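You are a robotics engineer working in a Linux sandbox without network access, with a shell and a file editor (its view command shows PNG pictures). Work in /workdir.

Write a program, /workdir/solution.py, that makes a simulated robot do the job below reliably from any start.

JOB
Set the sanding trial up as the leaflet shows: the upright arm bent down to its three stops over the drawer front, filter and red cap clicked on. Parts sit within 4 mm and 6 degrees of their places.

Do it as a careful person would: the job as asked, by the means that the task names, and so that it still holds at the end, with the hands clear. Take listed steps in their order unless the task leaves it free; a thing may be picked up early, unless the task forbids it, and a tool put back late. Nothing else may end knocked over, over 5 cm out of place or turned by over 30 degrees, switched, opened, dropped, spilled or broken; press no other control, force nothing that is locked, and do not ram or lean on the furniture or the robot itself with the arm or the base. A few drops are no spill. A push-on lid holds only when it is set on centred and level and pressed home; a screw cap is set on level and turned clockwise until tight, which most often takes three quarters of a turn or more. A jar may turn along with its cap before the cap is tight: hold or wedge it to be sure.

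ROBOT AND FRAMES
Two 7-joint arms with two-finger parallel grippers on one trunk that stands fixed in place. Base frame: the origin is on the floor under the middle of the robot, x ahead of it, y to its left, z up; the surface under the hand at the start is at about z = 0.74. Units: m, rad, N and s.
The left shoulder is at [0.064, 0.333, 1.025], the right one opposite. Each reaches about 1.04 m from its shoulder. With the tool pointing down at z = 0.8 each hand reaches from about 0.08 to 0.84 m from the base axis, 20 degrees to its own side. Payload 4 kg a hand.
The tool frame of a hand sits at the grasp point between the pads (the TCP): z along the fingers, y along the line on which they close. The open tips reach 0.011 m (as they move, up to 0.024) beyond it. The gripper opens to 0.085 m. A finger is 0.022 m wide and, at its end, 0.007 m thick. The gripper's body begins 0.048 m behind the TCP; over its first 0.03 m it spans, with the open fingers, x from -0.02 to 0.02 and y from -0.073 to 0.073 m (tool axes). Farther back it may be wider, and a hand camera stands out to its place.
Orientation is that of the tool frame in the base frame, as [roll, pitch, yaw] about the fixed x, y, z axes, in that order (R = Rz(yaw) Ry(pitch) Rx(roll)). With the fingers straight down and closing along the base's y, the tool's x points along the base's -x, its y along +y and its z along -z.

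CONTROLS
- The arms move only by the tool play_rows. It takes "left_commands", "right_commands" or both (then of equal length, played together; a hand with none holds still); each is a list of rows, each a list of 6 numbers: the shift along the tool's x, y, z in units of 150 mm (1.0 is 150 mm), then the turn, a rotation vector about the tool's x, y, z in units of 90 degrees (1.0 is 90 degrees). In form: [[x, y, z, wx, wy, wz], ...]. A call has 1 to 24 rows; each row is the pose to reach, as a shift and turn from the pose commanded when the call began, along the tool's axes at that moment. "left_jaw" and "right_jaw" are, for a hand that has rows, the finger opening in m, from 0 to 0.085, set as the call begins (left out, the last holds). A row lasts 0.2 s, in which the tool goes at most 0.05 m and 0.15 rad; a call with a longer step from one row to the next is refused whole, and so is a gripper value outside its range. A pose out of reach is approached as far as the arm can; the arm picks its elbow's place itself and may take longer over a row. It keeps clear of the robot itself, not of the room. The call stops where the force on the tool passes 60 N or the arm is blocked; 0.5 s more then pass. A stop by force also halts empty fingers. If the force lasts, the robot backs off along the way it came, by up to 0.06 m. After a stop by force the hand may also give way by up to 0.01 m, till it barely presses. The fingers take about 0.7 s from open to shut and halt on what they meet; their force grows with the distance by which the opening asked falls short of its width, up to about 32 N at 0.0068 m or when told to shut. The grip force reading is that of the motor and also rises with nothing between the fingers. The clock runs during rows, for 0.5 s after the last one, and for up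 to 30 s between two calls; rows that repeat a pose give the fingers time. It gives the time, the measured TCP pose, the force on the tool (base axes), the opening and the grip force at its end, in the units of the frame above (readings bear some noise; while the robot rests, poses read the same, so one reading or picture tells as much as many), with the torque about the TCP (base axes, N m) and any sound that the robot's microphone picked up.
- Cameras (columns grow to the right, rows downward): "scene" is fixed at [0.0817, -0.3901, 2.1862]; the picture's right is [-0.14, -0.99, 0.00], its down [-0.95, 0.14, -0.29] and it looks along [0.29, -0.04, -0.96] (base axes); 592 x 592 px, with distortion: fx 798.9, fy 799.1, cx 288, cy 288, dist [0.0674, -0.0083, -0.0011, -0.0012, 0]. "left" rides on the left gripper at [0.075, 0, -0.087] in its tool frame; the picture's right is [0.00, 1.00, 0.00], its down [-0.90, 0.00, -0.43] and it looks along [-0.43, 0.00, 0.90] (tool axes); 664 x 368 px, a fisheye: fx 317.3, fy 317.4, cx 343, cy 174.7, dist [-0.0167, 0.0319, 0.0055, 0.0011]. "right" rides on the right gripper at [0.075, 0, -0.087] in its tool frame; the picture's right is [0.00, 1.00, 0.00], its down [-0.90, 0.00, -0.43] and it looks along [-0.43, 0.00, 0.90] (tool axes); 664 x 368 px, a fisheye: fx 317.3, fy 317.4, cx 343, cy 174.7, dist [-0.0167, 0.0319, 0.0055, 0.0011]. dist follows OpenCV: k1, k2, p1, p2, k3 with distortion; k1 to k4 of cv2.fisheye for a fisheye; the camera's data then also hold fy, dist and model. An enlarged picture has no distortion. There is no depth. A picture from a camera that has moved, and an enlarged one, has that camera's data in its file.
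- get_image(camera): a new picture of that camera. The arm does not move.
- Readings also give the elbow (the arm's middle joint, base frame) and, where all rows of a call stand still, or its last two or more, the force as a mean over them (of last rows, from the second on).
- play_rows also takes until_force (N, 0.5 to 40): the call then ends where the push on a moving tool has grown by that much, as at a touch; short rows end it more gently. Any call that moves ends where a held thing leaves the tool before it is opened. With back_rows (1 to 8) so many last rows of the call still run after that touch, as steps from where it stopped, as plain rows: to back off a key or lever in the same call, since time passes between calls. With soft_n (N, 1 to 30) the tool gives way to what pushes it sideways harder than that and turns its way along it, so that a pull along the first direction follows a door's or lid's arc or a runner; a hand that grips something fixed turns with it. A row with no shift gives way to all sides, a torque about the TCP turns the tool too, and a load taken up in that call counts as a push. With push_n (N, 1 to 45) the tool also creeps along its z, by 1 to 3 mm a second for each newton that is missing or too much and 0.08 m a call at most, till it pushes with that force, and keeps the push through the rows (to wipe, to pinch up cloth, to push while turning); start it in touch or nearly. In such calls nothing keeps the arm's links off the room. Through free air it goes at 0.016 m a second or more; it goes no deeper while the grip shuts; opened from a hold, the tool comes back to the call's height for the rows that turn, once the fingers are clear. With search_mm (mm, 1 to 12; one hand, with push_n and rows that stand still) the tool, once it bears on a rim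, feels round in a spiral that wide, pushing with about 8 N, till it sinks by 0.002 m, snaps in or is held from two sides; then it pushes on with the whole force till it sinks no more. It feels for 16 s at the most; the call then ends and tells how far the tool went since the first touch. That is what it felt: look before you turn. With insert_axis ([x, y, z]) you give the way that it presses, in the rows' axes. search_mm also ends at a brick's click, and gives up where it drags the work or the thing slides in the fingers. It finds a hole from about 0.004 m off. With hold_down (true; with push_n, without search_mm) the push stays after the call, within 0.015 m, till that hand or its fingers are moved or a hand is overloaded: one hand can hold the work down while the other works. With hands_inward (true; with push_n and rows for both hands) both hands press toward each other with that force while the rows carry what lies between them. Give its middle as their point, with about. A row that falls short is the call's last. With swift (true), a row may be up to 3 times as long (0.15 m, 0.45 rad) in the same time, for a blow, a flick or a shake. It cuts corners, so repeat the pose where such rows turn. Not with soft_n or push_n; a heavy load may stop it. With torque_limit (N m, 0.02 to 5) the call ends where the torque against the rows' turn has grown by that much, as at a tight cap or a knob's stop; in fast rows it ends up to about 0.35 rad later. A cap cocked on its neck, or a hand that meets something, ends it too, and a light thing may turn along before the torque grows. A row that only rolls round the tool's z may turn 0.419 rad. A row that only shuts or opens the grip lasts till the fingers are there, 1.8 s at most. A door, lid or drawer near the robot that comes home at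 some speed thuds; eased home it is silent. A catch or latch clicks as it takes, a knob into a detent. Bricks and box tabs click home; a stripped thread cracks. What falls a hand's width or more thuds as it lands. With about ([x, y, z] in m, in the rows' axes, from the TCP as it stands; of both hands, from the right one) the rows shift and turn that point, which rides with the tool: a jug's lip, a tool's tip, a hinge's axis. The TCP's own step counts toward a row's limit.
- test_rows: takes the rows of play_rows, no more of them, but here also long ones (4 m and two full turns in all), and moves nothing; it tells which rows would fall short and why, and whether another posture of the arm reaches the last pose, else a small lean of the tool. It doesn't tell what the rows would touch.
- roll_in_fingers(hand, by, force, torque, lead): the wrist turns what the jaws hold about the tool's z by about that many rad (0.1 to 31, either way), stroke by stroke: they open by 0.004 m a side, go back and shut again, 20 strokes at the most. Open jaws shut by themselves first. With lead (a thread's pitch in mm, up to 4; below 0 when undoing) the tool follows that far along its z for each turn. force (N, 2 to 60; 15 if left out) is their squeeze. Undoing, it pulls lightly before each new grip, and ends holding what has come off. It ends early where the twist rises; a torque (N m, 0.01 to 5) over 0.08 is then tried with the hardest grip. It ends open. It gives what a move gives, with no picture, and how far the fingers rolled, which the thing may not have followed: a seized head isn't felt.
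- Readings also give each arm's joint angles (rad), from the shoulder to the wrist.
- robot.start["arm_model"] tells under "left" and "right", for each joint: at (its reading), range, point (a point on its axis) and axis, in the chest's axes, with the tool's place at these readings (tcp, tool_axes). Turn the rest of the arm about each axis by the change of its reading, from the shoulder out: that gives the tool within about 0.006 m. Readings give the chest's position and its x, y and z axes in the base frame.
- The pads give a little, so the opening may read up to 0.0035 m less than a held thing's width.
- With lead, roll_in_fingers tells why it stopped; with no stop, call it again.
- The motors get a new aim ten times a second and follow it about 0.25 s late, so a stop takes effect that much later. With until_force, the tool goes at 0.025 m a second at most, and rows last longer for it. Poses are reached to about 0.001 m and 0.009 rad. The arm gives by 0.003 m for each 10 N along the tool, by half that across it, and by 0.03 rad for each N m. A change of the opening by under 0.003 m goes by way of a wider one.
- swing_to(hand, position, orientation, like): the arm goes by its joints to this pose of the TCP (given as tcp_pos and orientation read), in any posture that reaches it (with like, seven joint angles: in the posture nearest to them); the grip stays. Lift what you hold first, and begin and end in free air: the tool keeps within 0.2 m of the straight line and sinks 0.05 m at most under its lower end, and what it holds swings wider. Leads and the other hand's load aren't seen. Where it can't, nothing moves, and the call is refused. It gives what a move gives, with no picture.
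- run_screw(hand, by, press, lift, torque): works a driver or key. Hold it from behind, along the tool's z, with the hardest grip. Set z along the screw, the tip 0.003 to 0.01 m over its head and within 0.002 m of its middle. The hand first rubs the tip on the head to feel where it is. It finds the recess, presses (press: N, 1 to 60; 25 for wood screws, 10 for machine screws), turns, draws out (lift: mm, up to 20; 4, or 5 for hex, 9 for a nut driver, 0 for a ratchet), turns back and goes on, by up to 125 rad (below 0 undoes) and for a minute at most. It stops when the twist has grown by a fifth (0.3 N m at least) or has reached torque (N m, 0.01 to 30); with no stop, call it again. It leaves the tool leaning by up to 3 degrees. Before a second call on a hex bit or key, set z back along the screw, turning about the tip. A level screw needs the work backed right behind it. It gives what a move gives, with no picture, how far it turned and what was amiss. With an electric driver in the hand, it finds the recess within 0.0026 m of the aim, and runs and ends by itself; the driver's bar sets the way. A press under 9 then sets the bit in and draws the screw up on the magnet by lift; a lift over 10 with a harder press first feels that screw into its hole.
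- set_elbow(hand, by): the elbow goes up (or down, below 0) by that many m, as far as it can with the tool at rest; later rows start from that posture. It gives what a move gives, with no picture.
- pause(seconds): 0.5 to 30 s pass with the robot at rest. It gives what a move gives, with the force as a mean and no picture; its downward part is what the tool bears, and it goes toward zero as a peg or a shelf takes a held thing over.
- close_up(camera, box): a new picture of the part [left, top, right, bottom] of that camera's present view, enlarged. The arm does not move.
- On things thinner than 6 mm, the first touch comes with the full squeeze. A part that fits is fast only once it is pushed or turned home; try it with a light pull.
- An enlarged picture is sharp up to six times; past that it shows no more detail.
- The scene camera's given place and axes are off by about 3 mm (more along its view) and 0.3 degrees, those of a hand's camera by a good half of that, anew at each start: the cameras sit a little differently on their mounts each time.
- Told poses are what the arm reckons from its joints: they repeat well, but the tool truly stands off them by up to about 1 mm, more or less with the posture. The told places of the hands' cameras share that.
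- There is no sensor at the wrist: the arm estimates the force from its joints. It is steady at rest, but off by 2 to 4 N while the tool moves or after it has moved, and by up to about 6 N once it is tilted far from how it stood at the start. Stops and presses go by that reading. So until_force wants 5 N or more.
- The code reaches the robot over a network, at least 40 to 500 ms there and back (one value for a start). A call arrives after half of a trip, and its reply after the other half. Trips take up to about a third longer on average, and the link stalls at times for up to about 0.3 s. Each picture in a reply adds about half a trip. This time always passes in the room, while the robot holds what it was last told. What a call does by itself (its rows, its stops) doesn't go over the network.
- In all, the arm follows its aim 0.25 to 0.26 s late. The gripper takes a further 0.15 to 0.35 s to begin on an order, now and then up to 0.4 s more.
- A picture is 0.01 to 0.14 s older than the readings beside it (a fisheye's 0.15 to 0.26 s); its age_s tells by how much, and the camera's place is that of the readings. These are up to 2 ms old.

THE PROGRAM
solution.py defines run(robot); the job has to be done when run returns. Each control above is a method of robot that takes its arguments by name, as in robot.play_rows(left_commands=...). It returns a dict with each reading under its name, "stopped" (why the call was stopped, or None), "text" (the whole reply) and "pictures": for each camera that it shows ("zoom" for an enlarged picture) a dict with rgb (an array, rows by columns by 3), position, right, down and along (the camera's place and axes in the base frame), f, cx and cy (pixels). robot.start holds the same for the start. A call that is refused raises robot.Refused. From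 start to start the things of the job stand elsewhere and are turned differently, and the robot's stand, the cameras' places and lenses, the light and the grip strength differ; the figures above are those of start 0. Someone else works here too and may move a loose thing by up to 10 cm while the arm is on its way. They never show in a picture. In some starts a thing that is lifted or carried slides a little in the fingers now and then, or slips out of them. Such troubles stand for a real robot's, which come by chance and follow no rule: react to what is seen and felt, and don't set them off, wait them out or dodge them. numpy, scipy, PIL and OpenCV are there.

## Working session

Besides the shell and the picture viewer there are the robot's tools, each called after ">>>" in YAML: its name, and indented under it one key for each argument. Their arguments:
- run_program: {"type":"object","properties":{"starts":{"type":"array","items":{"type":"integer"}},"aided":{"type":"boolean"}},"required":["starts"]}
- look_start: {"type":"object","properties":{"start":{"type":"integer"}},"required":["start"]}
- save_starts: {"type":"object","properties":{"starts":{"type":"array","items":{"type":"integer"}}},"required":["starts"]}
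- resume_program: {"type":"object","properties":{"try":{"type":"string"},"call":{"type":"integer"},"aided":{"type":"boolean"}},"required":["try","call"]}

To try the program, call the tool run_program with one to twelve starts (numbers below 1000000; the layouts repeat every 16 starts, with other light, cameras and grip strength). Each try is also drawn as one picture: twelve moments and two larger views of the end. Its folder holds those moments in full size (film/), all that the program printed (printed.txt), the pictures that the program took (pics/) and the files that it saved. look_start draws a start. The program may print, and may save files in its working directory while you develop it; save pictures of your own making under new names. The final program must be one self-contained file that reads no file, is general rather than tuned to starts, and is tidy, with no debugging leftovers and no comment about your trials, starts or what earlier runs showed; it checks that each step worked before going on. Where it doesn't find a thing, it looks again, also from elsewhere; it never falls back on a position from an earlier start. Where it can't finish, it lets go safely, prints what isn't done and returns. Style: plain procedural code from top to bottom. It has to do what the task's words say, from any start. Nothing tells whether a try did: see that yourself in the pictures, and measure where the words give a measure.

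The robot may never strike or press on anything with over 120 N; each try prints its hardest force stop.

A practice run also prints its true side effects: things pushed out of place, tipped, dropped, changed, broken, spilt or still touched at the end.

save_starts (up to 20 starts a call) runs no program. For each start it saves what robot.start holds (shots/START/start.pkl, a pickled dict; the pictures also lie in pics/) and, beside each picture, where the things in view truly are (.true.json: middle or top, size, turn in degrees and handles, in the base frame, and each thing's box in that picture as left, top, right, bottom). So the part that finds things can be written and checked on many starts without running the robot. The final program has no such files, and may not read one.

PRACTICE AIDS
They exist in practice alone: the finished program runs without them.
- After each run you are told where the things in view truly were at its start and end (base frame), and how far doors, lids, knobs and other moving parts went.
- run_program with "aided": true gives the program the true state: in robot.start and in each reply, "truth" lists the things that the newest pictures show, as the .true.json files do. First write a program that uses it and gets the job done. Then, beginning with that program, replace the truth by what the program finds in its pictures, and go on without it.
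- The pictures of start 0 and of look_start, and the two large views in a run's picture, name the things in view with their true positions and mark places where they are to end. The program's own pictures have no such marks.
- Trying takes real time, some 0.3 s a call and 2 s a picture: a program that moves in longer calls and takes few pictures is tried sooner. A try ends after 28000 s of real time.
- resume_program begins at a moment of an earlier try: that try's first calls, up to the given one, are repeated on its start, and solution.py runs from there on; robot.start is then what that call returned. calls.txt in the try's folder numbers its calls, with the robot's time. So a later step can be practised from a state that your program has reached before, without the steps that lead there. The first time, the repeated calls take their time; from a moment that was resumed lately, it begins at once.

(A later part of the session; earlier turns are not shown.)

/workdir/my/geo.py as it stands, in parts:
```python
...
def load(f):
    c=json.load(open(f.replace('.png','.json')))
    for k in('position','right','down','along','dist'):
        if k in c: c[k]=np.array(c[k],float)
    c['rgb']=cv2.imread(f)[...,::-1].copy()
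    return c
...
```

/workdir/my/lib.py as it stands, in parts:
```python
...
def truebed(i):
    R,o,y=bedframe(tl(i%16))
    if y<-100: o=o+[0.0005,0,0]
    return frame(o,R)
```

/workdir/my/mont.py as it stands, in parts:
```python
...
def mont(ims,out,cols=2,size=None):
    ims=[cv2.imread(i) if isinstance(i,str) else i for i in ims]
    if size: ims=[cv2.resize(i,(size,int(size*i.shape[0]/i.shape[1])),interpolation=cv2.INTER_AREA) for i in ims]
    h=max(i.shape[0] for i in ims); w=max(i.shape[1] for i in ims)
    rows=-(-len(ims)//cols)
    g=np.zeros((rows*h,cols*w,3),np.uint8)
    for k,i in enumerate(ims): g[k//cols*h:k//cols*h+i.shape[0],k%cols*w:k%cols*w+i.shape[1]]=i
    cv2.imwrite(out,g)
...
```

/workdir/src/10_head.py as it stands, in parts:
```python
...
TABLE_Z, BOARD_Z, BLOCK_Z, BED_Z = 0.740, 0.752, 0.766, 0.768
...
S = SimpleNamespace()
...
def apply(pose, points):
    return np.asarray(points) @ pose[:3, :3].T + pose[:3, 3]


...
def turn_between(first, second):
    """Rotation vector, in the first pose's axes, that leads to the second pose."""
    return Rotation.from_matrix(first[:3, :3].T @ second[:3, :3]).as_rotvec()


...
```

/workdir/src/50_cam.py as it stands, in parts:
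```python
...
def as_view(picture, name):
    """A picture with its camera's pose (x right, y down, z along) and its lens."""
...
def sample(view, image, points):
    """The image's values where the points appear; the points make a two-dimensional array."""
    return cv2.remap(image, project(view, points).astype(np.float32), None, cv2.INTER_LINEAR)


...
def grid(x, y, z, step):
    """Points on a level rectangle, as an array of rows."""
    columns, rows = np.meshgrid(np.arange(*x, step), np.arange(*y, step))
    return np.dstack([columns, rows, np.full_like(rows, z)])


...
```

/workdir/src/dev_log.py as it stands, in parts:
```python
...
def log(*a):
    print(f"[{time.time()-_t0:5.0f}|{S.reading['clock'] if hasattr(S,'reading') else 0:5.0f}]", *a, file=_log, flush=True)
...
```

```bash
cd /workdir && cat my/lib.py my/fake.py my/mont.py; ls runs/007_start0 runs/007_start0/pics | head -80; cat runs/007_start0/log.txt | cut -c1-220 | head -100
```

```text
import pickle,time,sys,glob,json
from geo import load as loadpic
from tab import load as tl, bedframe
from mont import mont
for f in sorted(glob.glob('/workdir/src/[0-9]*.py')): exec(compile(open(f).read(),f,'exec'))
np.set_printoptions(precision=4,suppress=True,linewidth=160)
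def start(i): return pickle.load(open(f'/workdir/shots/{i}/start.pkl','rb'))
def truebed(i):
    R,o,y=bedframe(tl(i%16))
    if y<-100: o=o+[0.0005,0,0]
    return frame(o,R)
# kinematic stand-in for the robot, for testing the planner offline
class Fake:
    class Refused(Exception): pass
    def __init__(self,st): self.start=st; self.calls=[]; self.travel=0
    def state(self,h,q):
        T=chain(h,q[None])[0][0]
        self.travel+=np.abs(q-joints(h)).max()
        return {'stopped':None,h+'_joint angles':list(q),h+'_tcp_pos':list(T[:3,3]),h+'_orientation':list(Rotation.from_matrix(T[:3,:3]).as_euler('xyz'))}
    def swing_to(self,hand,position,orientation,like):
        self.calls.append(('swing',hand,np.round(like,2))); return self.state(hand,np.array(like))
    def play_rows(self,**k):
        h='left' if 'left_commands' in k else 'right'
        T=tool(h); q=joints(h)[None]
        for r in k[h+'_commands']:
            r=np.array(r); q,ok=follow(h,q,(T@frame(r[:3]*.15)@turn(r[3:]*np.pi/2))[None])
        self.calls.append(('rows',h)); r=self.state(h,q[0])
        if h+'_jaw' in k: r[h+'_opening']=k[h+'_jaw']
        return r
import cv2,numpy as np,sys
def mont(ims,out,cols=2,size=None):
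    ims=[cv2.imread(i) if isinstance(i,str) else i for i in ims]
    if size: ims=[cv2.resize(i,(size,int(size*i.shape[0]/i.shape[1])),interpolation=cv2.INTER_AREA) for i in ims]
    h=max(i.shape[0] for i in ims); w=max(i.shape[1] for i in ims)
    rows=-(-len(ims)//cols)
    g=np.zeros((rows*h,cols*w,3),np.uint8)
    for k,i in enumerate(ims): g[k//cols*h:k//cols*h+i.shape[0],k%cols*w:k%cols*w+i.shape[1]]=i
    cv2.imwrite(out,g)
if __name__=='__main__':
    mont(sys.argv[4:],sys.argv[1],int(sys.argv[2]),int(sys.argv[3]) or None)
runs/007_start0:
calls.txt
data.pkl
film
film.png
log.txt
pics
printed.txt
solution.py

runs/007_start0/pics:
000_left.json
000_left.png
000_right.json
000_right.png
000_scene.json
000_scene.png
011_zoom.json
011_zoom.png
014_zoom.json
014_zoom.png
017_zoom.json
017_zoom.png
020_zoom.json
020_zoom.png
025_right.json
025_right.png
028_right.json
028_right.png
033_right.json
033_right.png
036_right.json
036_right.png
039_right.json
039_right.png
040_scene.json
040_scene.png
045_zoom.json
045_zoom.png
049_zoom.json
049_zoom.png
053_zoom.json
053_zoom.png
057_zoom.json
057_zoom.png
060_zoom.json
060_zoom.png
063_zoom.json
063_zoom.png
068_zoom.json
068_zoom.png
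071_zoom.json
071_zoom.png
074_zoom.json
074_zoom.png
077_zoom.json
077_zoom.png
082_zoom.json
082_zoom.png
084_zoom.json
084_zoom.png
087_zoom.json
087_zoom.png
089_zoom.json
089_zoom.png
[    2|    0] bed [ 0.5635 -0.535   0.    ]
[    7|    0] #1 swing_to left [0.454 0.362 1.155] q [-0.07  0.2   0.03  1.29 -0.01  1.66  1.19] dq 0.05   4.6s
[   11|    6] #2 swing_to left [0.22 0.58 1.24] q [-1.    0.    0.    1.23  0.    1.91  0.05] dq 0.22   3.7s
[   13|   11] #3 swing_to right [ 0.342 -0.525  1.167] q [-0.19  0.07  0.48  1.4  -0.05  1.68 -1.93] dq 0.03   2.1s
[   18|   14] #4 swing_to right [ 0.22 -0.58  1.24] q [-1.    0.    0.    1.23 -0.    1.91  0.05] dq 0.43   5.3s
[   21|   20] #5 swing_to right [ 0.516 -0.297  1.131] q [-0.02  0.5  -0.04  0.95 -0.09  1.87 -0.56] dq 0.03   2.6s
[   23|   24] #6 swing_to right [ 0.595 -0.493  0.874] q [-0.32  0.9   0.    1.04 -0.04  1.41 -0.19] dq 0.03   2.0s
[   26|   26] #7 close_up right   {'1.94 times; it has an f, cx and cy of its own': ''} 2.4s
[   30|   26] #8 swing_to right [ 0.586 -0.461  0.874] q [-0.14  0.76  0.    1.33  0.21  1.15  1.09] dq 0.03   4.0s
[   33|   32] #9 close_up right   {'2.13 times; it has an f, cx and cy of its own': ''} 2.9s
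[   37|   32] #10 swing_to right [ 0.555 -0.472  0.874] q [-0.55  0.6  -0.46  1.74  0.5   0.71  2.45] dq 0.01   3.9s
[   40|   38] #11 close_up right   {'1.96 times; it has an f, cx and cy of its own': ''} 2.5s
[   50|   38] #12 swing_to right [ 0.575 -0.485  0.876] q [-0.29  0.69 -0.    1.42  0.    1.03 -1.8 ] dq 0.01   9.9s
[   52|   52] #13 close_up right   {'2.04 times; it has an f, cx and cy of its own': ''} 2.3s
[   53|   52] hands ['right'] bed [ 0.5651 -0.5365  0.    ] -134.85908516546098 [(array([-0.,  0.,  0.]), array([-0., -0., -0.])), (array([ 0.2305, -0.706 , -1.7768]), array([-0.5802,  0.2499,  0.0105]))]
[   57|   52] #14 swing_to right [ 0.363 -0.248  1.042] q [-0.07  0.31 -0.13  1.61 -0.22  1.61 -1.83] dq 0.04   3.2s
[   59|   57] #15 swing_to right [ 0.259 -0.507  1.064] q [-0.33  0.16  0.46  1.7  -0.03  1.64 -1.9 ] dq 0.02   2.0s
[   62|   59] #16 swing_to right [ 0.285 -0.699  0.997] q [-0.59  0.37  0.62  1.62 -0.22  1.22 -1.63] dq 0.01   2.2s
[   64|   62] #17 get_image right   {'taken': ''} 1.9s
[   66|   62] #18 swing_to right [ 0.476 -0.79   0.997] q [-0.72  0.82  0.33  0.78 -0.24  1.56 -1.93] dq 0.01   2.3s
[   68|   65] #19 get_image right   {'taken': ''} 2.4s
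[   71|   65] #20 swing_to right [ 0.424 -0.804  1.18 ] q [-0.69  0.66  0.42  0.54 -0.09  1.79 -1.69] dq 0.03   1.8s
[   73|   68] #21 swing_to right [ 0.678 -0.706  1.443] q [-0.61  0.61  0.07  0.14 -0.24  1.35 -1.78] dq 0.11   1.8s
[   75|   71] #22 swing_to right [ 0.616 -0.628  1.002] q [-0.39  0.81 -0.    0.79  0.21  1.51 -1.45] dq 0.05   2.7s
[   77|   74] #23 get_image right   {'taken': ''} 1.9s
[   80|   74] #24 swing_to right [ 0.543 -0.486  0.997] q [-0.31  0.51  0.    1.34 -0.    1.3  -0.47] dq 0.01   2.9s
[   83|   78] #25 get_image right   {'taken': ''} 2.8s
[   87|   78] #26 swing_to right [ 0.71  -0.392  0.982] q [-0.18  0.8  -0.    0.88 -0.18  1.35 -2.15] dq 0.03   4.3s
[   90|   85] #27 get_image right   {'taken': ''} 2.4s
[   91|   85] #28 get_image scene   {'taken': ''} 1.3s
[   95|   85] #29 swing_to right [ 0.443 -0.357  1.034] q [-0.26  0.21  0.03  1.7  -0.28  1.27 -1.6 ] dq 0.01   3.1s
[   97|   90] #30 swing_to right [ 0.359 -0.424  1.019] q [-0.52  0.03  0.02  1.95 -0.25  1.16 -1.04] dq 0.09   2.0s
[  100|   93] #31 swing_to right [ 0.306 -0.577  0.878] q [-0.96  0.39  0.    2.02 -0.26  0.84 -0.95] dq 0.03   2.4s
[  101|   95] #32 close_up right   {'6.43 times; it has an f, cx and cy of its own': ''} 1.7s
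[  104|   95] #33 swing_to right [ 0.29  -0.532  0.921] q [-0.69  0.22  0.02  2.06  0.02  0.94  0.17] dq 0.01   2.5s
[  108|  100] #34 swing_to right [ 0.334 -0.527  0.878] q [-0.43  0.33  0.    2.12  0.31  0.74  1.24] dq 0.01   4.2s
[  110|  105] #35 close_up right   {'6.43 times; it has an f, cx and cy of its own': ''} 1.6s
[  112|  105] #36 swing_to right [ 0.555 -0.433  0.92 ] q [-0.09  0.47 -0.01  1.71  0.29  0.8   1.86] dq 0.01   2.1s
[  115|  108] #37 swing_to right [ 0.781 -0.268  0.868] q [ 0.16  0.88 -0.    1.17  0.27  0.71  2.55] dq 0.03   2.6s
[  117|  111] #38 close_up right   {'2.53 times; it has an f, cx and cy of its own': ''} 1.8s
[  120|  111] #39 swing_to right [ 0.971 -0.29   1.028] q [ 0.07  0.94  0.14  1.05  1.37 -0.18  1.88] dq 0.02   3.6s
[  124|  116] #40 swing_to right [ 0.795 -0.32   0.868] q [-0.01  1.    0.31  0.93  2.44 -1.06  1.23] dq 0.02   3.7s
[  126|  120] #41 close_up right   {'2.90 times; it has an f, cx and cy of its own': ''} 1.8s
[  128|  120] #42 swing_to right [ 0.698 -0.407  0.885] q [-0.05  0.85  0.34  1.12  2.66 -1.13  1.24] dq 0.02   1.8s
[  131|  123] #43 close_up right   {'3.10 times; it has an f, cx and cy of its own': ''} 3.4s
[  136|  123] #44 swing_to right [ 0.697 -0.366  0.885] q [ 0.33  0.87  0.67  1.2   2.72 -1.06 -0.5 ] dq 0.04   5.0s
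[  139|  130] #45 close_up right   {'3.09 times; it has an f, cx and cy of its own': ''} 2.8s
[  143|  130] #46 swing_to right [ 0.422 -0.279  0.952] q [ 0.36  0.6   0.5   1.52  2.86 -1.58 -0.56] dq 0.01   3.2s
[  146|  134] #47 swing_to right [ 0.259 -0.509  0.988] q [ 0.15  0.25  1.08  1.94  2.98 -1.34 -0.27] dq 0.02   2.6s
[  150|  137] #48 swing_to right [ 0.268 -0.677  0.87 ] q [-0.18  0.54  1.06  2.11  2.49 -0.64  0.07] dq 0.01   3.5s
[  152|  140] #49 close_up right   {'6.43 times; it has an f, cx and cy of its own': ''} 2.2s
[  157|  140] #50 swing_to right [ 0.239 -0.706  0.87 ] q [-0.88  0.48  0.54  1.97  2.51 -0.82  1.82] dq 0.02   4.7s
[  160|  147] #51 close_up right   {'6.43 times; it has an f, cx and cy of its own': ''} 3.3s
[  163|  147] #52 swing_to right [ 0.358 -0.548  0.908] q [-0.2   0.29  0.71  2.11  2.61 -0.78  1.46] dq 0.01   2.6s
[  164|  150] #53 swing_to right [ 0.407 -0.486  0.88 ] q [-0.01  0.36  0.68  2.15  2.49 -0.68  1.42] dq 0.02   1.8s
[  167|  152] #54 close_up right   {'6.43 times; it has an f, cx and cy of its own': ''} 2.4s
[  174|  152] #55 swing_to right [ 0.427 -0.45   0.88 ] q [ 0.6   0.53  1.07  2.09  2.68 -0.7  -0.59] dq 0.03   6.7s
[  177|  159] #56 close_up right   {'6.43 times; it has an f, cx and cy of its own': ''} 3.4s
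[  182|  159] #57 swing_to right [ 0.3   -0.584  0.995] q [ 0.21  0.17  1.22  1.96  2.91 -1.06 -0.37] dq 0.00   3.6s
[  186|  164] #58 swing_to right [ 0.299 -0.682  0.949] q [-0.63  0.49  0.58  1.63  2.83 -1.24  0.73] dq 0.02   3.6s
[  188|  169] #59 swing_to right [ 0.414 -0.807  0.873] q [-0.76  0.72  0.39  1.45  2.68 -0.87  0.79] dq 0.03   2.8s
[  191|  171] #60 close_up right   {'6.43 times; it has an f, cx and cy of its own': ''} 2.2s
[  195|  171] #61 swing_to right [ 0.425 -0.846  0.873] q [-0.94  1.01  0.3   0.8   2.71 -1.48  2.24] dq 0.02   4.2s
[  197|  177] #62 close_up right   {'6.43 times; it has an f, cx and cy of its own': ''} 1.9s
[  199|  177] #63 swing_to right [ 0.489 -0.764  0.901] q [-0.76  0.9   0.32  0.96  2.7  -1.42  2.12] dq 0.01   2.3s
[  202|  180] #64 close_up right   {'6.43 times; it has an f, cx and cy of its own': ''} 2.9s
[  205|  180] #65 swing_to right [ 0.449 -0.739  0.891] q [-0.73  0.63  0.43  1.66  2.27 -0.87  1.63] dq 0.01   2.9s
[  207|  185] #66 close_up right   {'6.43 times; it has an f, cx and cy of its own': ''} 2.3s
[  207|  185] end
```

```bash
cd /workdir && for s in 0 2 9 10 14 15; do grep -E "hands|TROUBLE|REFUSED|end" runs/007_start$s/log.txt | cut -c1-400; done; python3 - <<'E'
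import sys; sys.path.insert(0,'my')
exec(open('my/lib.py').read())
for s in (0,2,9,10,14,15):
    b=truebed(s); print(s,b[:3,3],np.degrees(turn_between(np.eye(4),b)[2]))
E
```

```text
[   53|   52] hands ['right'] bed [ 0.5651 -0.5365  0.    ] -134.85908516546098 [(array([-0.,  0.,  0.]), array([-0., -0., -0.])), (array([ 0.2305, -0.706 , -1.7768]), array([-0.5802,  0.2499,  0.0105]))]
[  207|  185] end
[   95|   87] hands ['right', 'left'] bed [0.5803 0.02   0.    ] -89.94415950917728 [(array([-0.4336,  0.1106, -0.8311]), array([ 0.0967, -1.4949, -1.3766])), (array([ 0.3433, -0.776 ,  1.5924]), array([-0.5826,  1.3836,  1.2806]))]
[  260|  226] end
[   50|   44] hands ['left'] bed [0.4301 0.5701 0.    ] -89.92244907576949 [(array([-0.6395,  0.5303, -1.0998]), array([-1.5938,  0.2249, -1.7355])), (array([-0.,  0.,  0.]), array([ 0., -0., -0.]))]
[  200|  170] end
[   89|   87] hands ['right', 'left'] bed [ 0.4305 -0.03    0.    ] -89.91766979220112 [(array([-1.1838, -0.1831, -5.6995]), array([-0.1101, -0.0258, -0.8225])), (array([-2.4473,  0.5677,  0.407 ]), array([ 0.9953, -0.1546,  1.996 ]))]
[  242|  204] end
[   55|   49] hands ['right'] bed [ 0.5318 -0.4308  0.    ] -135.180723804551 [(array([-0., -0.,  0.]), array([ 0., -0.,  0.])), (array([-1.1739,  1.2026, -2.5585]), array([-0.2586, -0.7497, -1.0803]))]
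[  216|  179] end
[  107|   94] hands ['right', 'left'] bed [0.481  0.0196 0.    ] -90.06289780391295 [(array([ 1.6493, -1.594 , -1.9205]), array([ 0.4332,  0.4695, -2.1437])), (array([ 0.8368, -0.8214, -0.4118]), array([-2.5523, -0.5331,  0.2033]))]
[  300|  256] end
0 [ 0.566  -0.5379  0.    ] -135.0
2 [0.58 0.02 0.  ] -89.99999999999999
9 [0.43 0.57 0.  ] -89.99999999999999
10 [ 0.43 -0.03  0.  ] -89.99999999999999
14 [ 0.531  -0.4319  0.    ] -135.0
15 [0.48 0.02 0.  ] -89.99999999999999
```

```bash
cd /workdir && cat my/tab.py my/geo.py | head -90; head -20 runs/007_start0/calls.txt | cut -c1-200; python3 - <<'E'
import pickle
d=pickle.load(open('runs/007_start14/data.pkl','rb'))
for k,t in d['truth'].items(): print(t)
E
```

```text
import json,numpy as np,pickle
def load(i):
    th={}
    for c in ['scene','right','left']:
        for t in json.load(open(f'shots/{i}/pics/000_{c}.true.json'))['things']:
            k=(t['name'],tuple(t['centre']))
            if k not in th: th[k]=t
    return list(th.values())
def bedframe(th):
    t=[t for t in th if t['name'] in('upper arm link','forearm link','sander head')][0]
    ax=np.array(t['axis']); y=np.arctan2(-ax[1],-ax[0])-np.pi/2
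    y=np.radians(np.round(np.degrees(y)))
    R=np.array([[np.cos(y),-np.sin(y),0],[np.sin(y),np.cos(y),0],[0,0,1]])
    o=np.array(t['pivot'])-R@np.array([0.122,-0.03,0]); o[2]=0
    return R,o,np.degrees(y)
if __name__=='__main__':
  for i in range(5,16):
    th=load(i)
    R,o,y=bedframe(th)
    print('start',i,'bed',o.round(3),y,[ (t['centre'],t['yaw']) for t in th if t['name']=='trial bed'])
    for t in sorted(th,key=lambda t:t['name']):
        if t['name'] in('trial bed','trial arm kit board') or 'pivot' in t: continue
        p=R.T@(np.array(t['centre'])-o)
        print('   ',t['name'][:12],p.round(3),'yaw',round((t['yaw']-y+180)%360-180),'tilt',t['tilt'],t['foot_top_z'], t['size'] if t['name'] in ('leaflet','door rail') and i<9 else '')
import json,cv2,numpy as np,sys
sys.path.insert(0,'/workdir/src')
from base0 import project
def load(f):
    c=json.load(open(f.replace('.png','.json')))
    for k in('position','right','down','along','dist'):
        if k in c: c[k]=np.array(c[k],float)
    c['rgb']=cv2.imread(f)[...,::-1].copy()
    return c
def ray(c,u):
    u=np.atleast_2d(np.array(u,float))
    x=(u[:,0]-c['cx'])/c['f']; y=(u[:,1]-c['cy'])/c.get('fy',c['f'])
    d=x[:,None]*c['right']+y[:,None]*c['down']+c['along']
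    return d/np.linalg.norm(d,axis=1)[:,None]
def onplane(c,u,n,d0):
    d=ray(c,u); n=np.array(n,float)
    return c['position']+d*((d0-c['position']@n)/(d@n))[:,None]
def tobed(c,o,yaw):
    y=np.radians(yaw);R=np.array([[np.cos(y),-np.sin(y),0],[np.sin(y),np.cos(y),0],[0,0,1]])
    c=dict(c); c['position']=R.T@(c['position']-np.array([o[0],o[1],0]))
    for k in('right','down','along'): c[k]=R.T@c[k]
    return c
def darkblobs(c,th=0.55,amin=20,amax=4000):
    g=cv2.cvtColor(c['rgb'],cv2.COLOR_RGB2GRAY).astype(np.float32)
    bg=cv2.morphologyEx(g,cv2.MORPH_CLOSE,np.ones((75,75)))
    m=(g<th*bg).astype(np.uint8)
    out=[]
    for k in cv2.findContours(m,cv2.RETR_EXTERNAL,cv2.CHAIN_APPROX_NONE)[0]:
        a=cv2.contourArea(k)
        if amin<a<amax and len(k)>5:
            e=cv2.fitEllipse(k)
            if a>0.85*np.pi/4*e[1][0]*e[1][1]: out.append((e,k[:,0]))
    return out
1 6.2 s swing_to
2 10.6 s swing_to
3 13.6 s swing_to
4 20.4 s swing_to
5 23.6 s swing_to
6 26.2 s swing_to
7 26.6 s close_up
8 31.7 s swing_to
9 32.2 s close_up
10 37.8 s swing_to
11 38.2 s close_up
12 52.0 s swing_to
13 52.4 s close_up
14 56.7 s swing_to
15 59.2 s swing_to
16 61.5 s swing_to
17 61.9 s get_image
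18 65.4 s swing_to
19 65.8 s get_image
20 68.4 s swing_to
{'name': 'bench dog', 'centre': [0.632, -0.563, 0.752], 'size': [0.016, 0.016, 0.028], 'yaw': 130.0, 'tilt': 119, 'foot_top_z': [0.737, 0.768]}
{'name': 'bench dog', 'centre': [0.312, -0.595, 0.754], 'size': [0.016, 0.016, 0.028], 'yaw': -117.0, 'tilt': 0, 'foot_top_z': [0.74, 0.768]}
{'name': 'bench dog', 'centre': [0.372, -0.689, 0.754], 'size': [0.016, 0.016, 0.028], 'yaw': -139.0, 'tilt': 0, 'foot_top_z': [0.74, 0.768]}
{'name': 'bench dog', 'centre': [0.312, -0.669, 0.754], 'size': [0.016, 0.016, 0.028], 'yaw': 94.0, 'tilt': 0, 'foot_top_z': [0.74, 0.768]}
{'name': 'back fence', 'centre': [0.823, -0.201, 0.754], 'size': [0.14, 0.016, 0.028], 'yaw': -76.0, 'tilt': 135, 'foot_top_z': [0.738, 0.769]}
{'name': 'primed drawer front', 'centre': [0.682, -0.279, 0.761], 'size': [0.15, 0.058, 0.018], 'yaw': -45.0, 'tilt': 0, 'foot_top_z': [0.752, 0.77]}
{'name': 'ring weight', 'centre': [0.305, -0.432, 0.746], 'size': [0.036, 0.034, 0.012], 'yaw': -61.0, 'tilt': 0, 'foot_top_z': [0.74, 0.752]}
{'name': 'ring weight', 'centre': [0.369, -0.617, 0.758], 'size': [0.036, 0.034, 0.012], 'yaw': -144.0, 'tilt': 0, 'foot_top_z': [0.752, 0.764]}
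{'name': 'keeper cap', 'centre': [0.439, -0.701, 0.761], 'size': [0.018, 0.018, 0.018], 'yaw': 75.0, 'tilt': 0, 'foot_top_z': [0.752, 0.77]}
{'name': 'dust filter', 'centre': [0.467, -0.633, 0.777], 'size': [0.031, 0.031, 0.05], 'yaw': -135.0, 'tilt': 0, 'foot_top_z': [0.752, 0.802]}
{'name': 'sander head', 'centre': [0.422, -0.499, 1.117], 'handles': [[0.423, -0.497, 1.122]], 'moves': 'turns', 'axis': [-0.71, 0.71, 0.0], 'pivot': [0.423, -0.497, 1.072], 'now': -0.0, 'shut_open': [0.0, 70.0]}
{'name': 'forearm link', 'centre': [0.485, -0.559, 1.015], 'handles': [[0.488, -0.562, 1.009]], 'moves': 'turns', 'axis': [-0.71, 0.71, 0.0], 'pivot': [0.423, -0.497, 0.947], 'now': -0.0, 'shut_open': [0.0, 90.0]}
{'name': 'upper arm link', 'centre': [0.459, -0.533, 0.874], 'handles': [[0.459, -0.533, 0.874]], 'moves': 'turns', 'axis': [-0.71, 0.71, 0.0], 'pivot': [0.423, -0.497, 0.802], 'now': -0.0, 'shut_open': [0.0, 20.0]}
{'name': 'trial bed', 'centre': [0.53, -0.431, 0.788], 'size': [0.3, 0.2, 0.072], 'yaw': -135.0, 'tilt': 0, 'foot_top_z': [0.752, 0.824]}
{'name': 'trial arm kit board', 'centre': [0.548, -0.414, 0.753], 'size': [0.58, 0.26, 0.027], 'yaw': -135.0, 'tilt': 0, 'foot_top_z': [0.74, 0.767]}
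{'name': 'leaflet', 'centre': [0.771, -0.58, 0.873], 'size': [0.42, 0.193, 0.265], 'yaw': -140.0, 'tilt': 0, 'foot_top_z': [0.74, 1.005]}
{'name': 'door rail', 'centre': [0.433, -0.79, 0.749], 'size': [0.2, 0.046, 0.018], 'yaw': -45.0, 'tilt': 0, 'foot_top_z': [0.74, 0.758]}
{'name': 'door rail', 'centre': [0.38, -0.844, 0.749], 'size': [0.2, 0.046, 0.018], 'yaw': -45.0, 'tilt': 0, 'foot_top_z': [0.74, 0.758]}
{'name': 'cup hinge', 'centre': [0.548, -0.894, 0.771], 'size': [0.05, 0.028, 0.062], 'yaw': -135.0, 'tilt': 0, 'foot_top_z': [0.74, 0.801]}
{'name': 'plain stile', 'centre': [0.354, -0.926, 0.749], 'size': [0.28, 0.046, 0.018], 'yaw': -45.0, 'tilt': 0, 'foot_top_z': [0.74, 0.758]}
{'name': 'cup hinge', 'centre': [0.491, -0.951, 0.771], 'size': [0.05, 0.028, 0.062], 'yaw': -135.0, 'tilt': 0, 'foot_top_z': [0.74, 0.801]}
```

View /workdir/runs/007_start2/film.png

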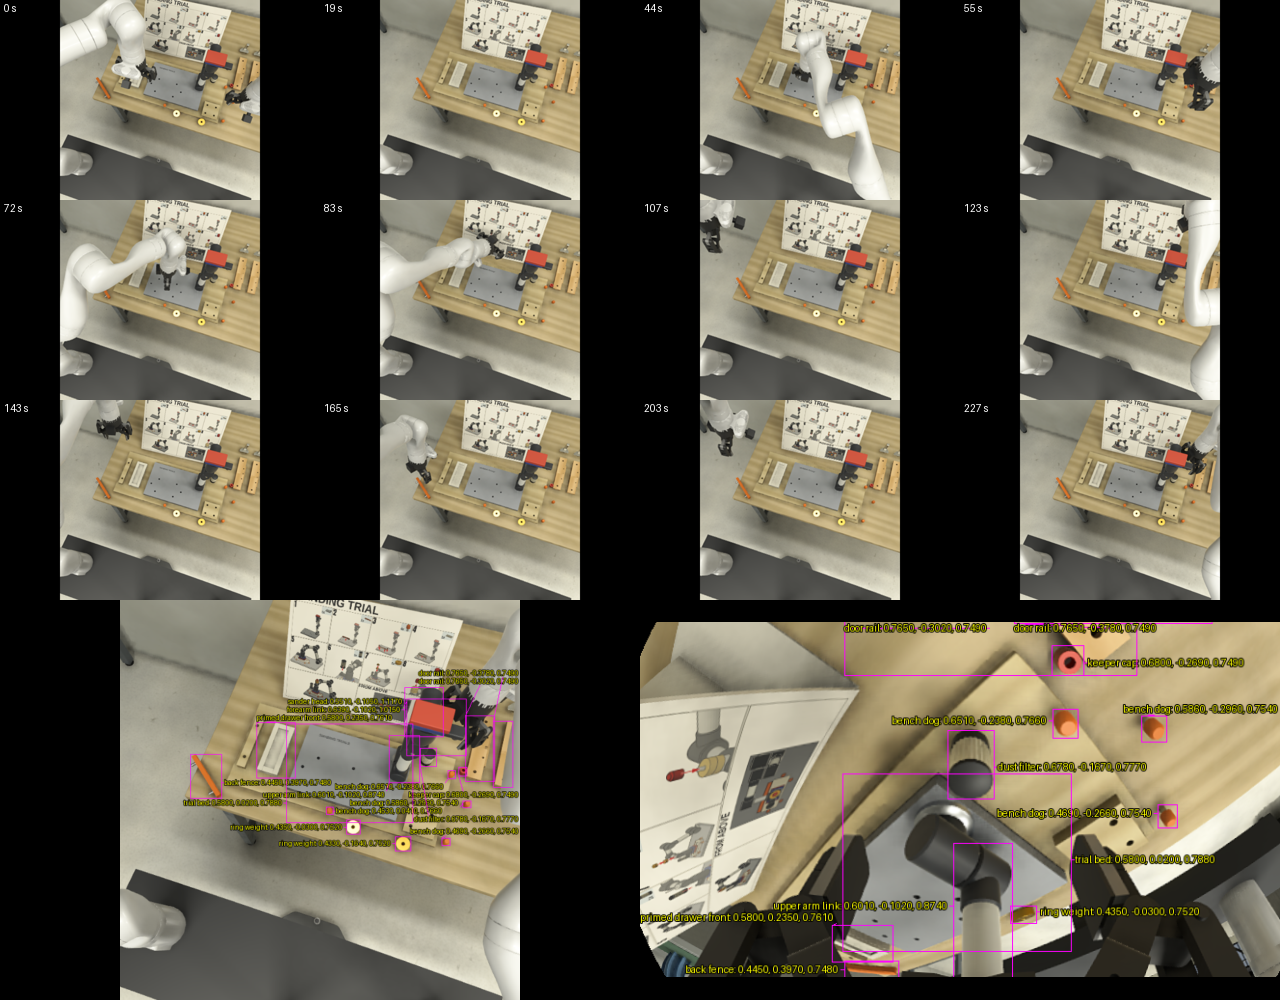

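```bash
cd /workdir && cat > my/data.py <<'E'
# loads a dev_collect run as views
import pickle,glob,os,re
def load_run(d):
    D=pickle.load(open(d+'/data.pkl','rb'))
    files=sorted(f for f in glob.glob(d+'/pics/*.png') if not os.path.basename(f).startswith('000'))
    calls=[int(l.split()[0]) for l in open(d+'/calls.txt') if 'close_up' in l or 'get_image' in l]
    assert len(calls)==len(files),(len(calls),len(files))
    D['file']=dict(zip(calls,files))
    return D
def view_of(D,n,name=None):
    f=D['file'][n]; name=name or re.findall(r'_(\w+)\.png',os.path.basename(f))[0]
    S.mounts=D['mounts']
    v=as_view(loadpic(f),name); v.file=f
    return v
E
python3 - <<'E'
import sys; sys.path.insert(0,'my')
exec(open('my/lib.py').read()); exec(open('my/data.py').read())
ims=[]
for s in (0,2,9):
    D=load_run(f'runs/007_start{s}')
    for t,ns in D['parts']:
        for n,h in ns: ims.append(D['file'][n])
print(len(ims))
mont(ims,'my/a.png',8,220)
E
```

```text
44
```

View /workdir/my/a.png

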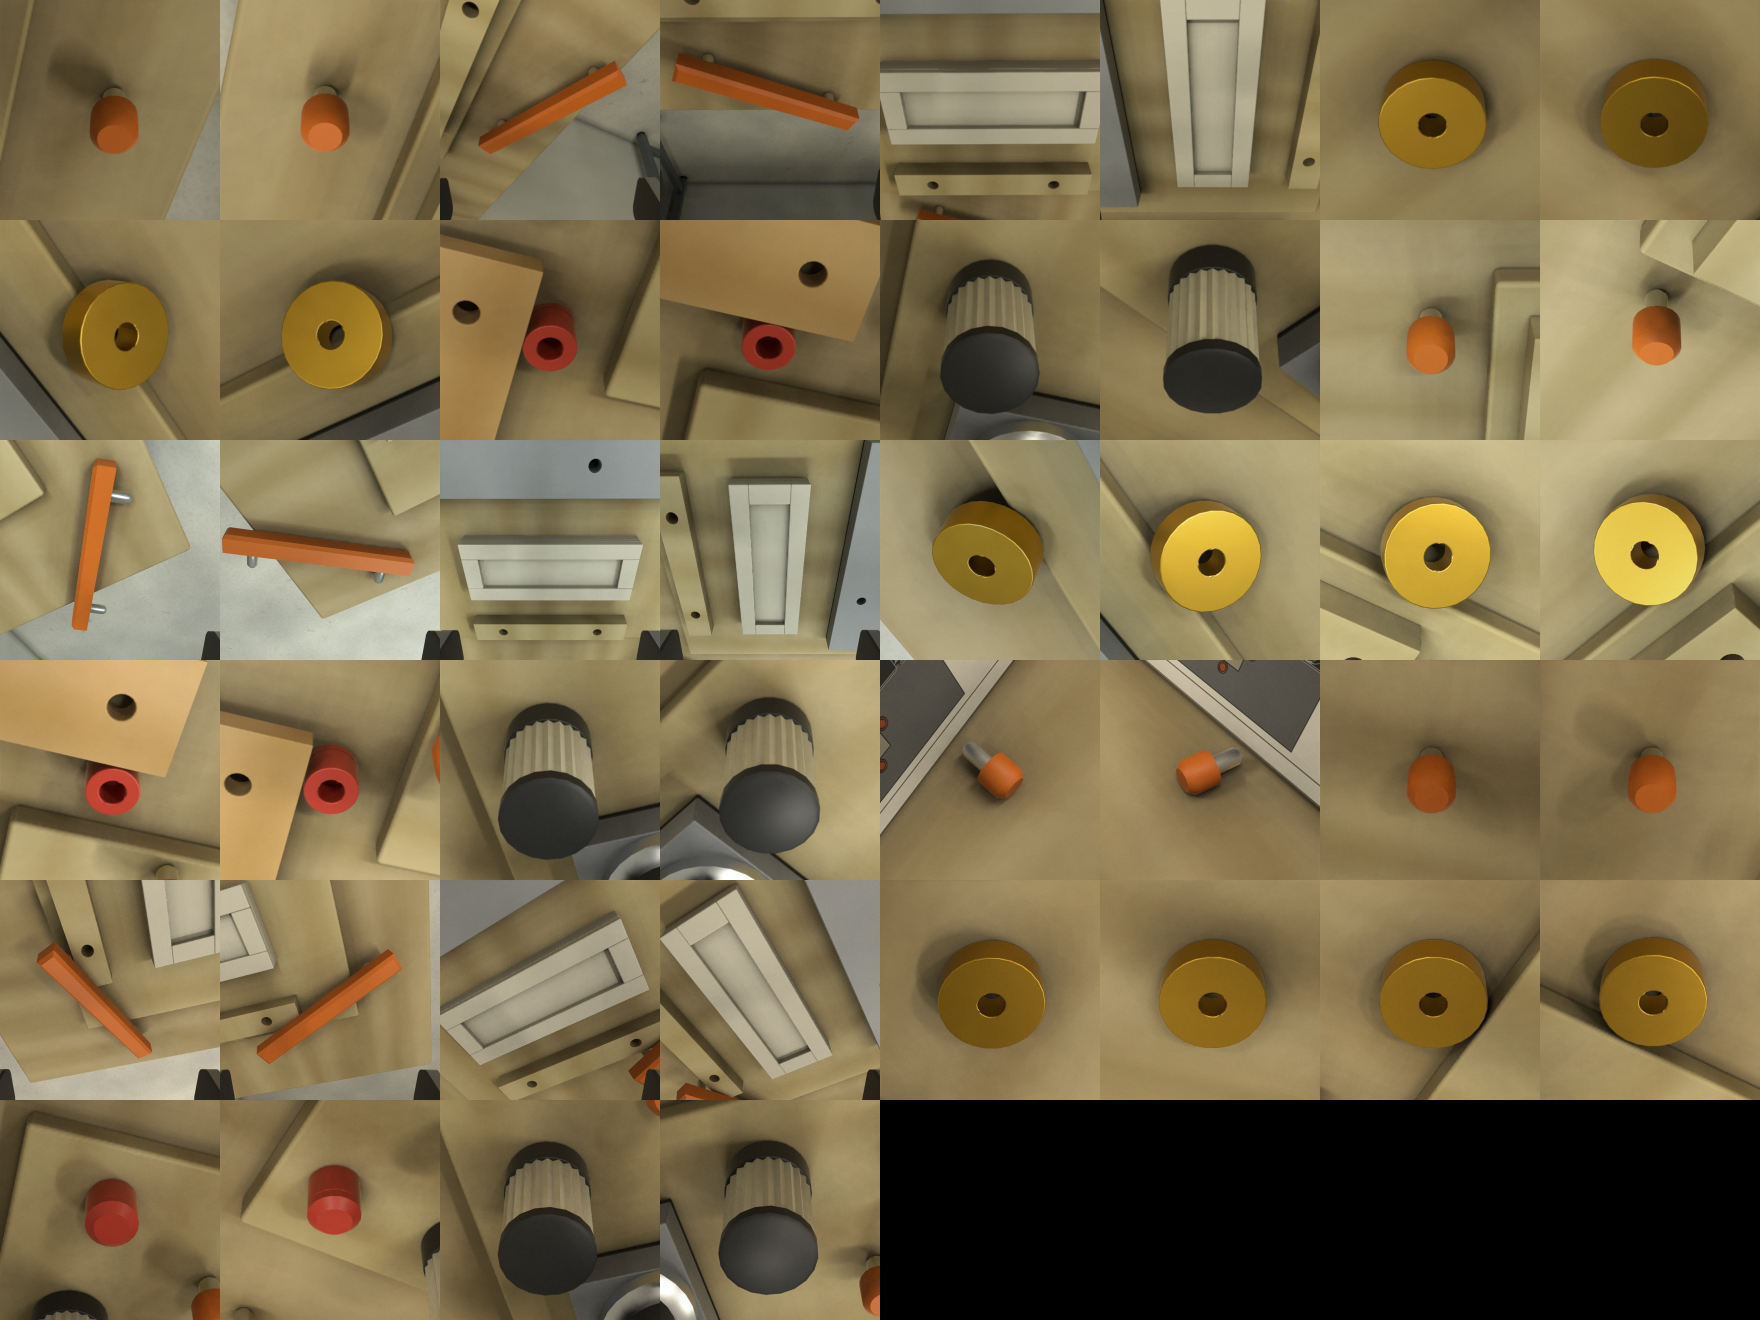

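```bash
cd /workdir && cat > my/t8.py <<'E'
import sys; sys.path.insert(0,'my')
exec(open('my/lib.py').read()); exec(open('my/data.py').read())
import matplotlib; matplotlib.use('Agg'); import matplotlib.pyplot as plt
fig,ax=plt.subplots(2,3,figsize=(16,10))
for a,s in zip(ax.ravel(),(0,2,9,10,14,15)):
    D=load_run(f'runs/007_start{s}'); S.bed=D['bed']
    wb={}
    cal=sorted(D['file'])[:len(D['sight'])]
    for n,si in zip(cal,D['sight']):
        v=view_of(D,n,si[1]); c=np.median(sample(v,v.rgb,apply(S.bed,grid((-.11,.02),(-.06,0),BED_Z,.004))).reshape(-1,3),0)
        wb.setdefault(si[1],[]).append(c)
    print(s,{h:np.array(c).tolist() for h,c in wb.items()})
    for t,ns in D['parts']:
        for n,h in ns:
            v=view_of(D,n,h); g=np.median(wb[h],0); g=g/g[1]
            im=cv2.GaussianBlur(v.rgb.astype(np.float32),(0,0),2)[::6,::6].reshape(-1,3)/g+4
            a.plot(np.log(im[:,0]/im[:,1]),np.log(im[:,1]/im[:,2]),',',color={'b':'orange','p':'b','r':'y','k':'r','d':'k'}[t['name'][0]],alpha=.5)
    a.set_xlim(-.2,1.6); a.set_ylim(-.2,2.2); a.grid(); a.set_title(s)
plt.tight_layout(); plt.savefig('my/a.png',dpi=90)
E
python3 my/t8.py
```

```text
Traceback (most recent call last):
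  File "/workdir/my/t8.py", line 3, in <module>
    import matplotlib; matplotlib.use('Agg'); import matplotlib.pyplot as plt
    ^^^^^^^^^^^^^^^^^
ModuleNotFoundError: No module named 'matplotlib'
```

View /workdir/my/a.png

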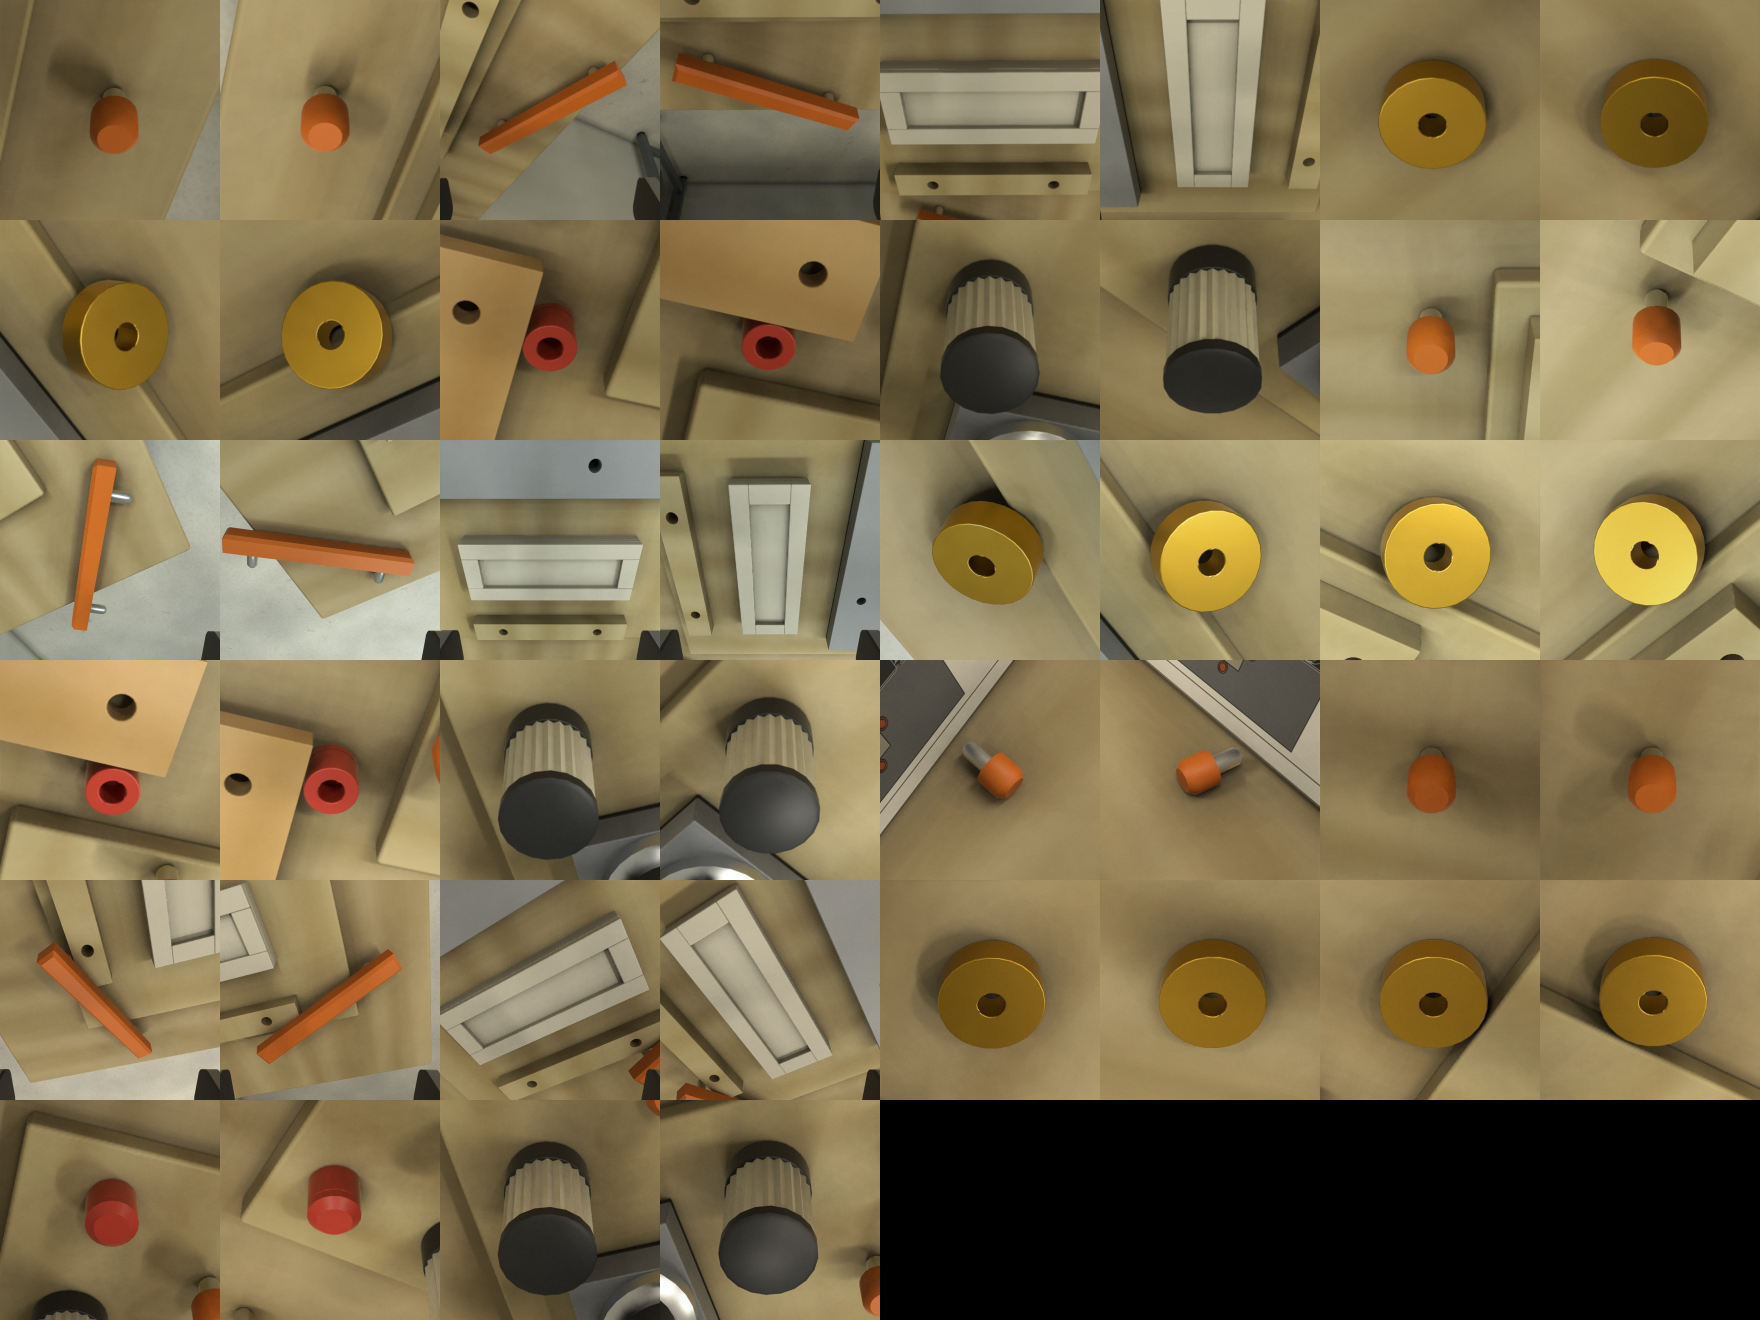

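```bash
cd /workdir && cat >> my/data.py <<'E'
def whites(D):
    S.bed=D['bed']; wb={}
    for n,si in zip(sorted(D['file']),D['sight']):
        v=view_of(D,n,si[1]); c=np.median(sample(v,v.rgb,apply(S.bed,grid((-.11,.02),(-.06,0),BED_Z,.004))).reshape(-1,3),0)
        wb.setdefault(si[1],[]).append(c)
    return wb
E
cat > my/t8.py <<'E'
import sys; sys.path.insert(0,'my')
exec(open('my/lib.py').read()); exec(open('my/data.py').read())
out=[]
for s in (0,2,9,10,14,15):
    D=load_run(f'runs/007_start{s}'); wb=whites(D)
    print(s,{h:np.array(c).astype(int).tolist() for h,c in wb.items()})
    P=np.full((480,400,3),255,np.uint8)
    for k in np.arange(-.2,2.2,.2):
        cv2.line(P,(int((k+.2)*200),0),(int((k+.2)*200),480),(200,200,200) if abs(k-round(k))>.01 else (0,0,0)); cv2.line(P,(0,int(479-(k+.2)*200)),(400,int(479-(k+.2)*200)),(200,200,200) if abs(k-round(k))>.01 else (0,0,0))
    for t,ns in D['parts']:
        for n,h in ns:
            v=view_of(D,n,h); g=np.median(wb[h],0); g=g/g[1]
            im=cv2.GaussianBlur(v.rgb.astype(np.float32),(0,0),2)[::6,::6].reshape(-1,3)/g+4
            x=((np.log(im[:,0]/im[:,1])+.2)*200).astype(int).clip(0,399); y=(479-(np.log(im[:,1]/im[:,2])+.2)*200).astype(int).clip(0,479)
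            P[y,x]={'b':(0,128,255),'p':(255,0,0),'r':(0,170,0),'k':(0,0,200),'d':(0,0,0)}[t['name'][0]]
    out.append(P)
mont(out,'my/b.png',3)
E
python3 my/t8.py
```

```text
0 {'right': [[151, 150, 138], [122, 121, 112], [113, 113, 104], [116, 116, 107]]}
2 {'right': [[148, 148, 143], [126, 127, 122], [140, 140, 135], [141, 142, 137]], 'left': [[133, 138, 135], [124, 130, 127], [117, 123, 120], [142, 148, 145]]}
9 {'left': [[144, 142, 133], [129, 127, 119], [126, 123, 116], [116, 114, 107]]}
10 {'right': [[143, 138, 132], [144, 138, 134], [139, 134, 129], [145, 140, 135]], 'left': [[147, 146, 142], [134, 133, 130], [125, 125, 122], [131, 130, 127]]}
14 {'right': [[135, 145, 143], [123, 132, 130], [105, 113, 112], [123, 133, 132]]}
15 {'right': [[148, 146, 132], [143, 142, 128], [143, 141, 127], [128, 127, 113]], 'left': [[158, 151, 136], [144, 137, 123], [145, 139, 125], [131, 126, 112]]}
```

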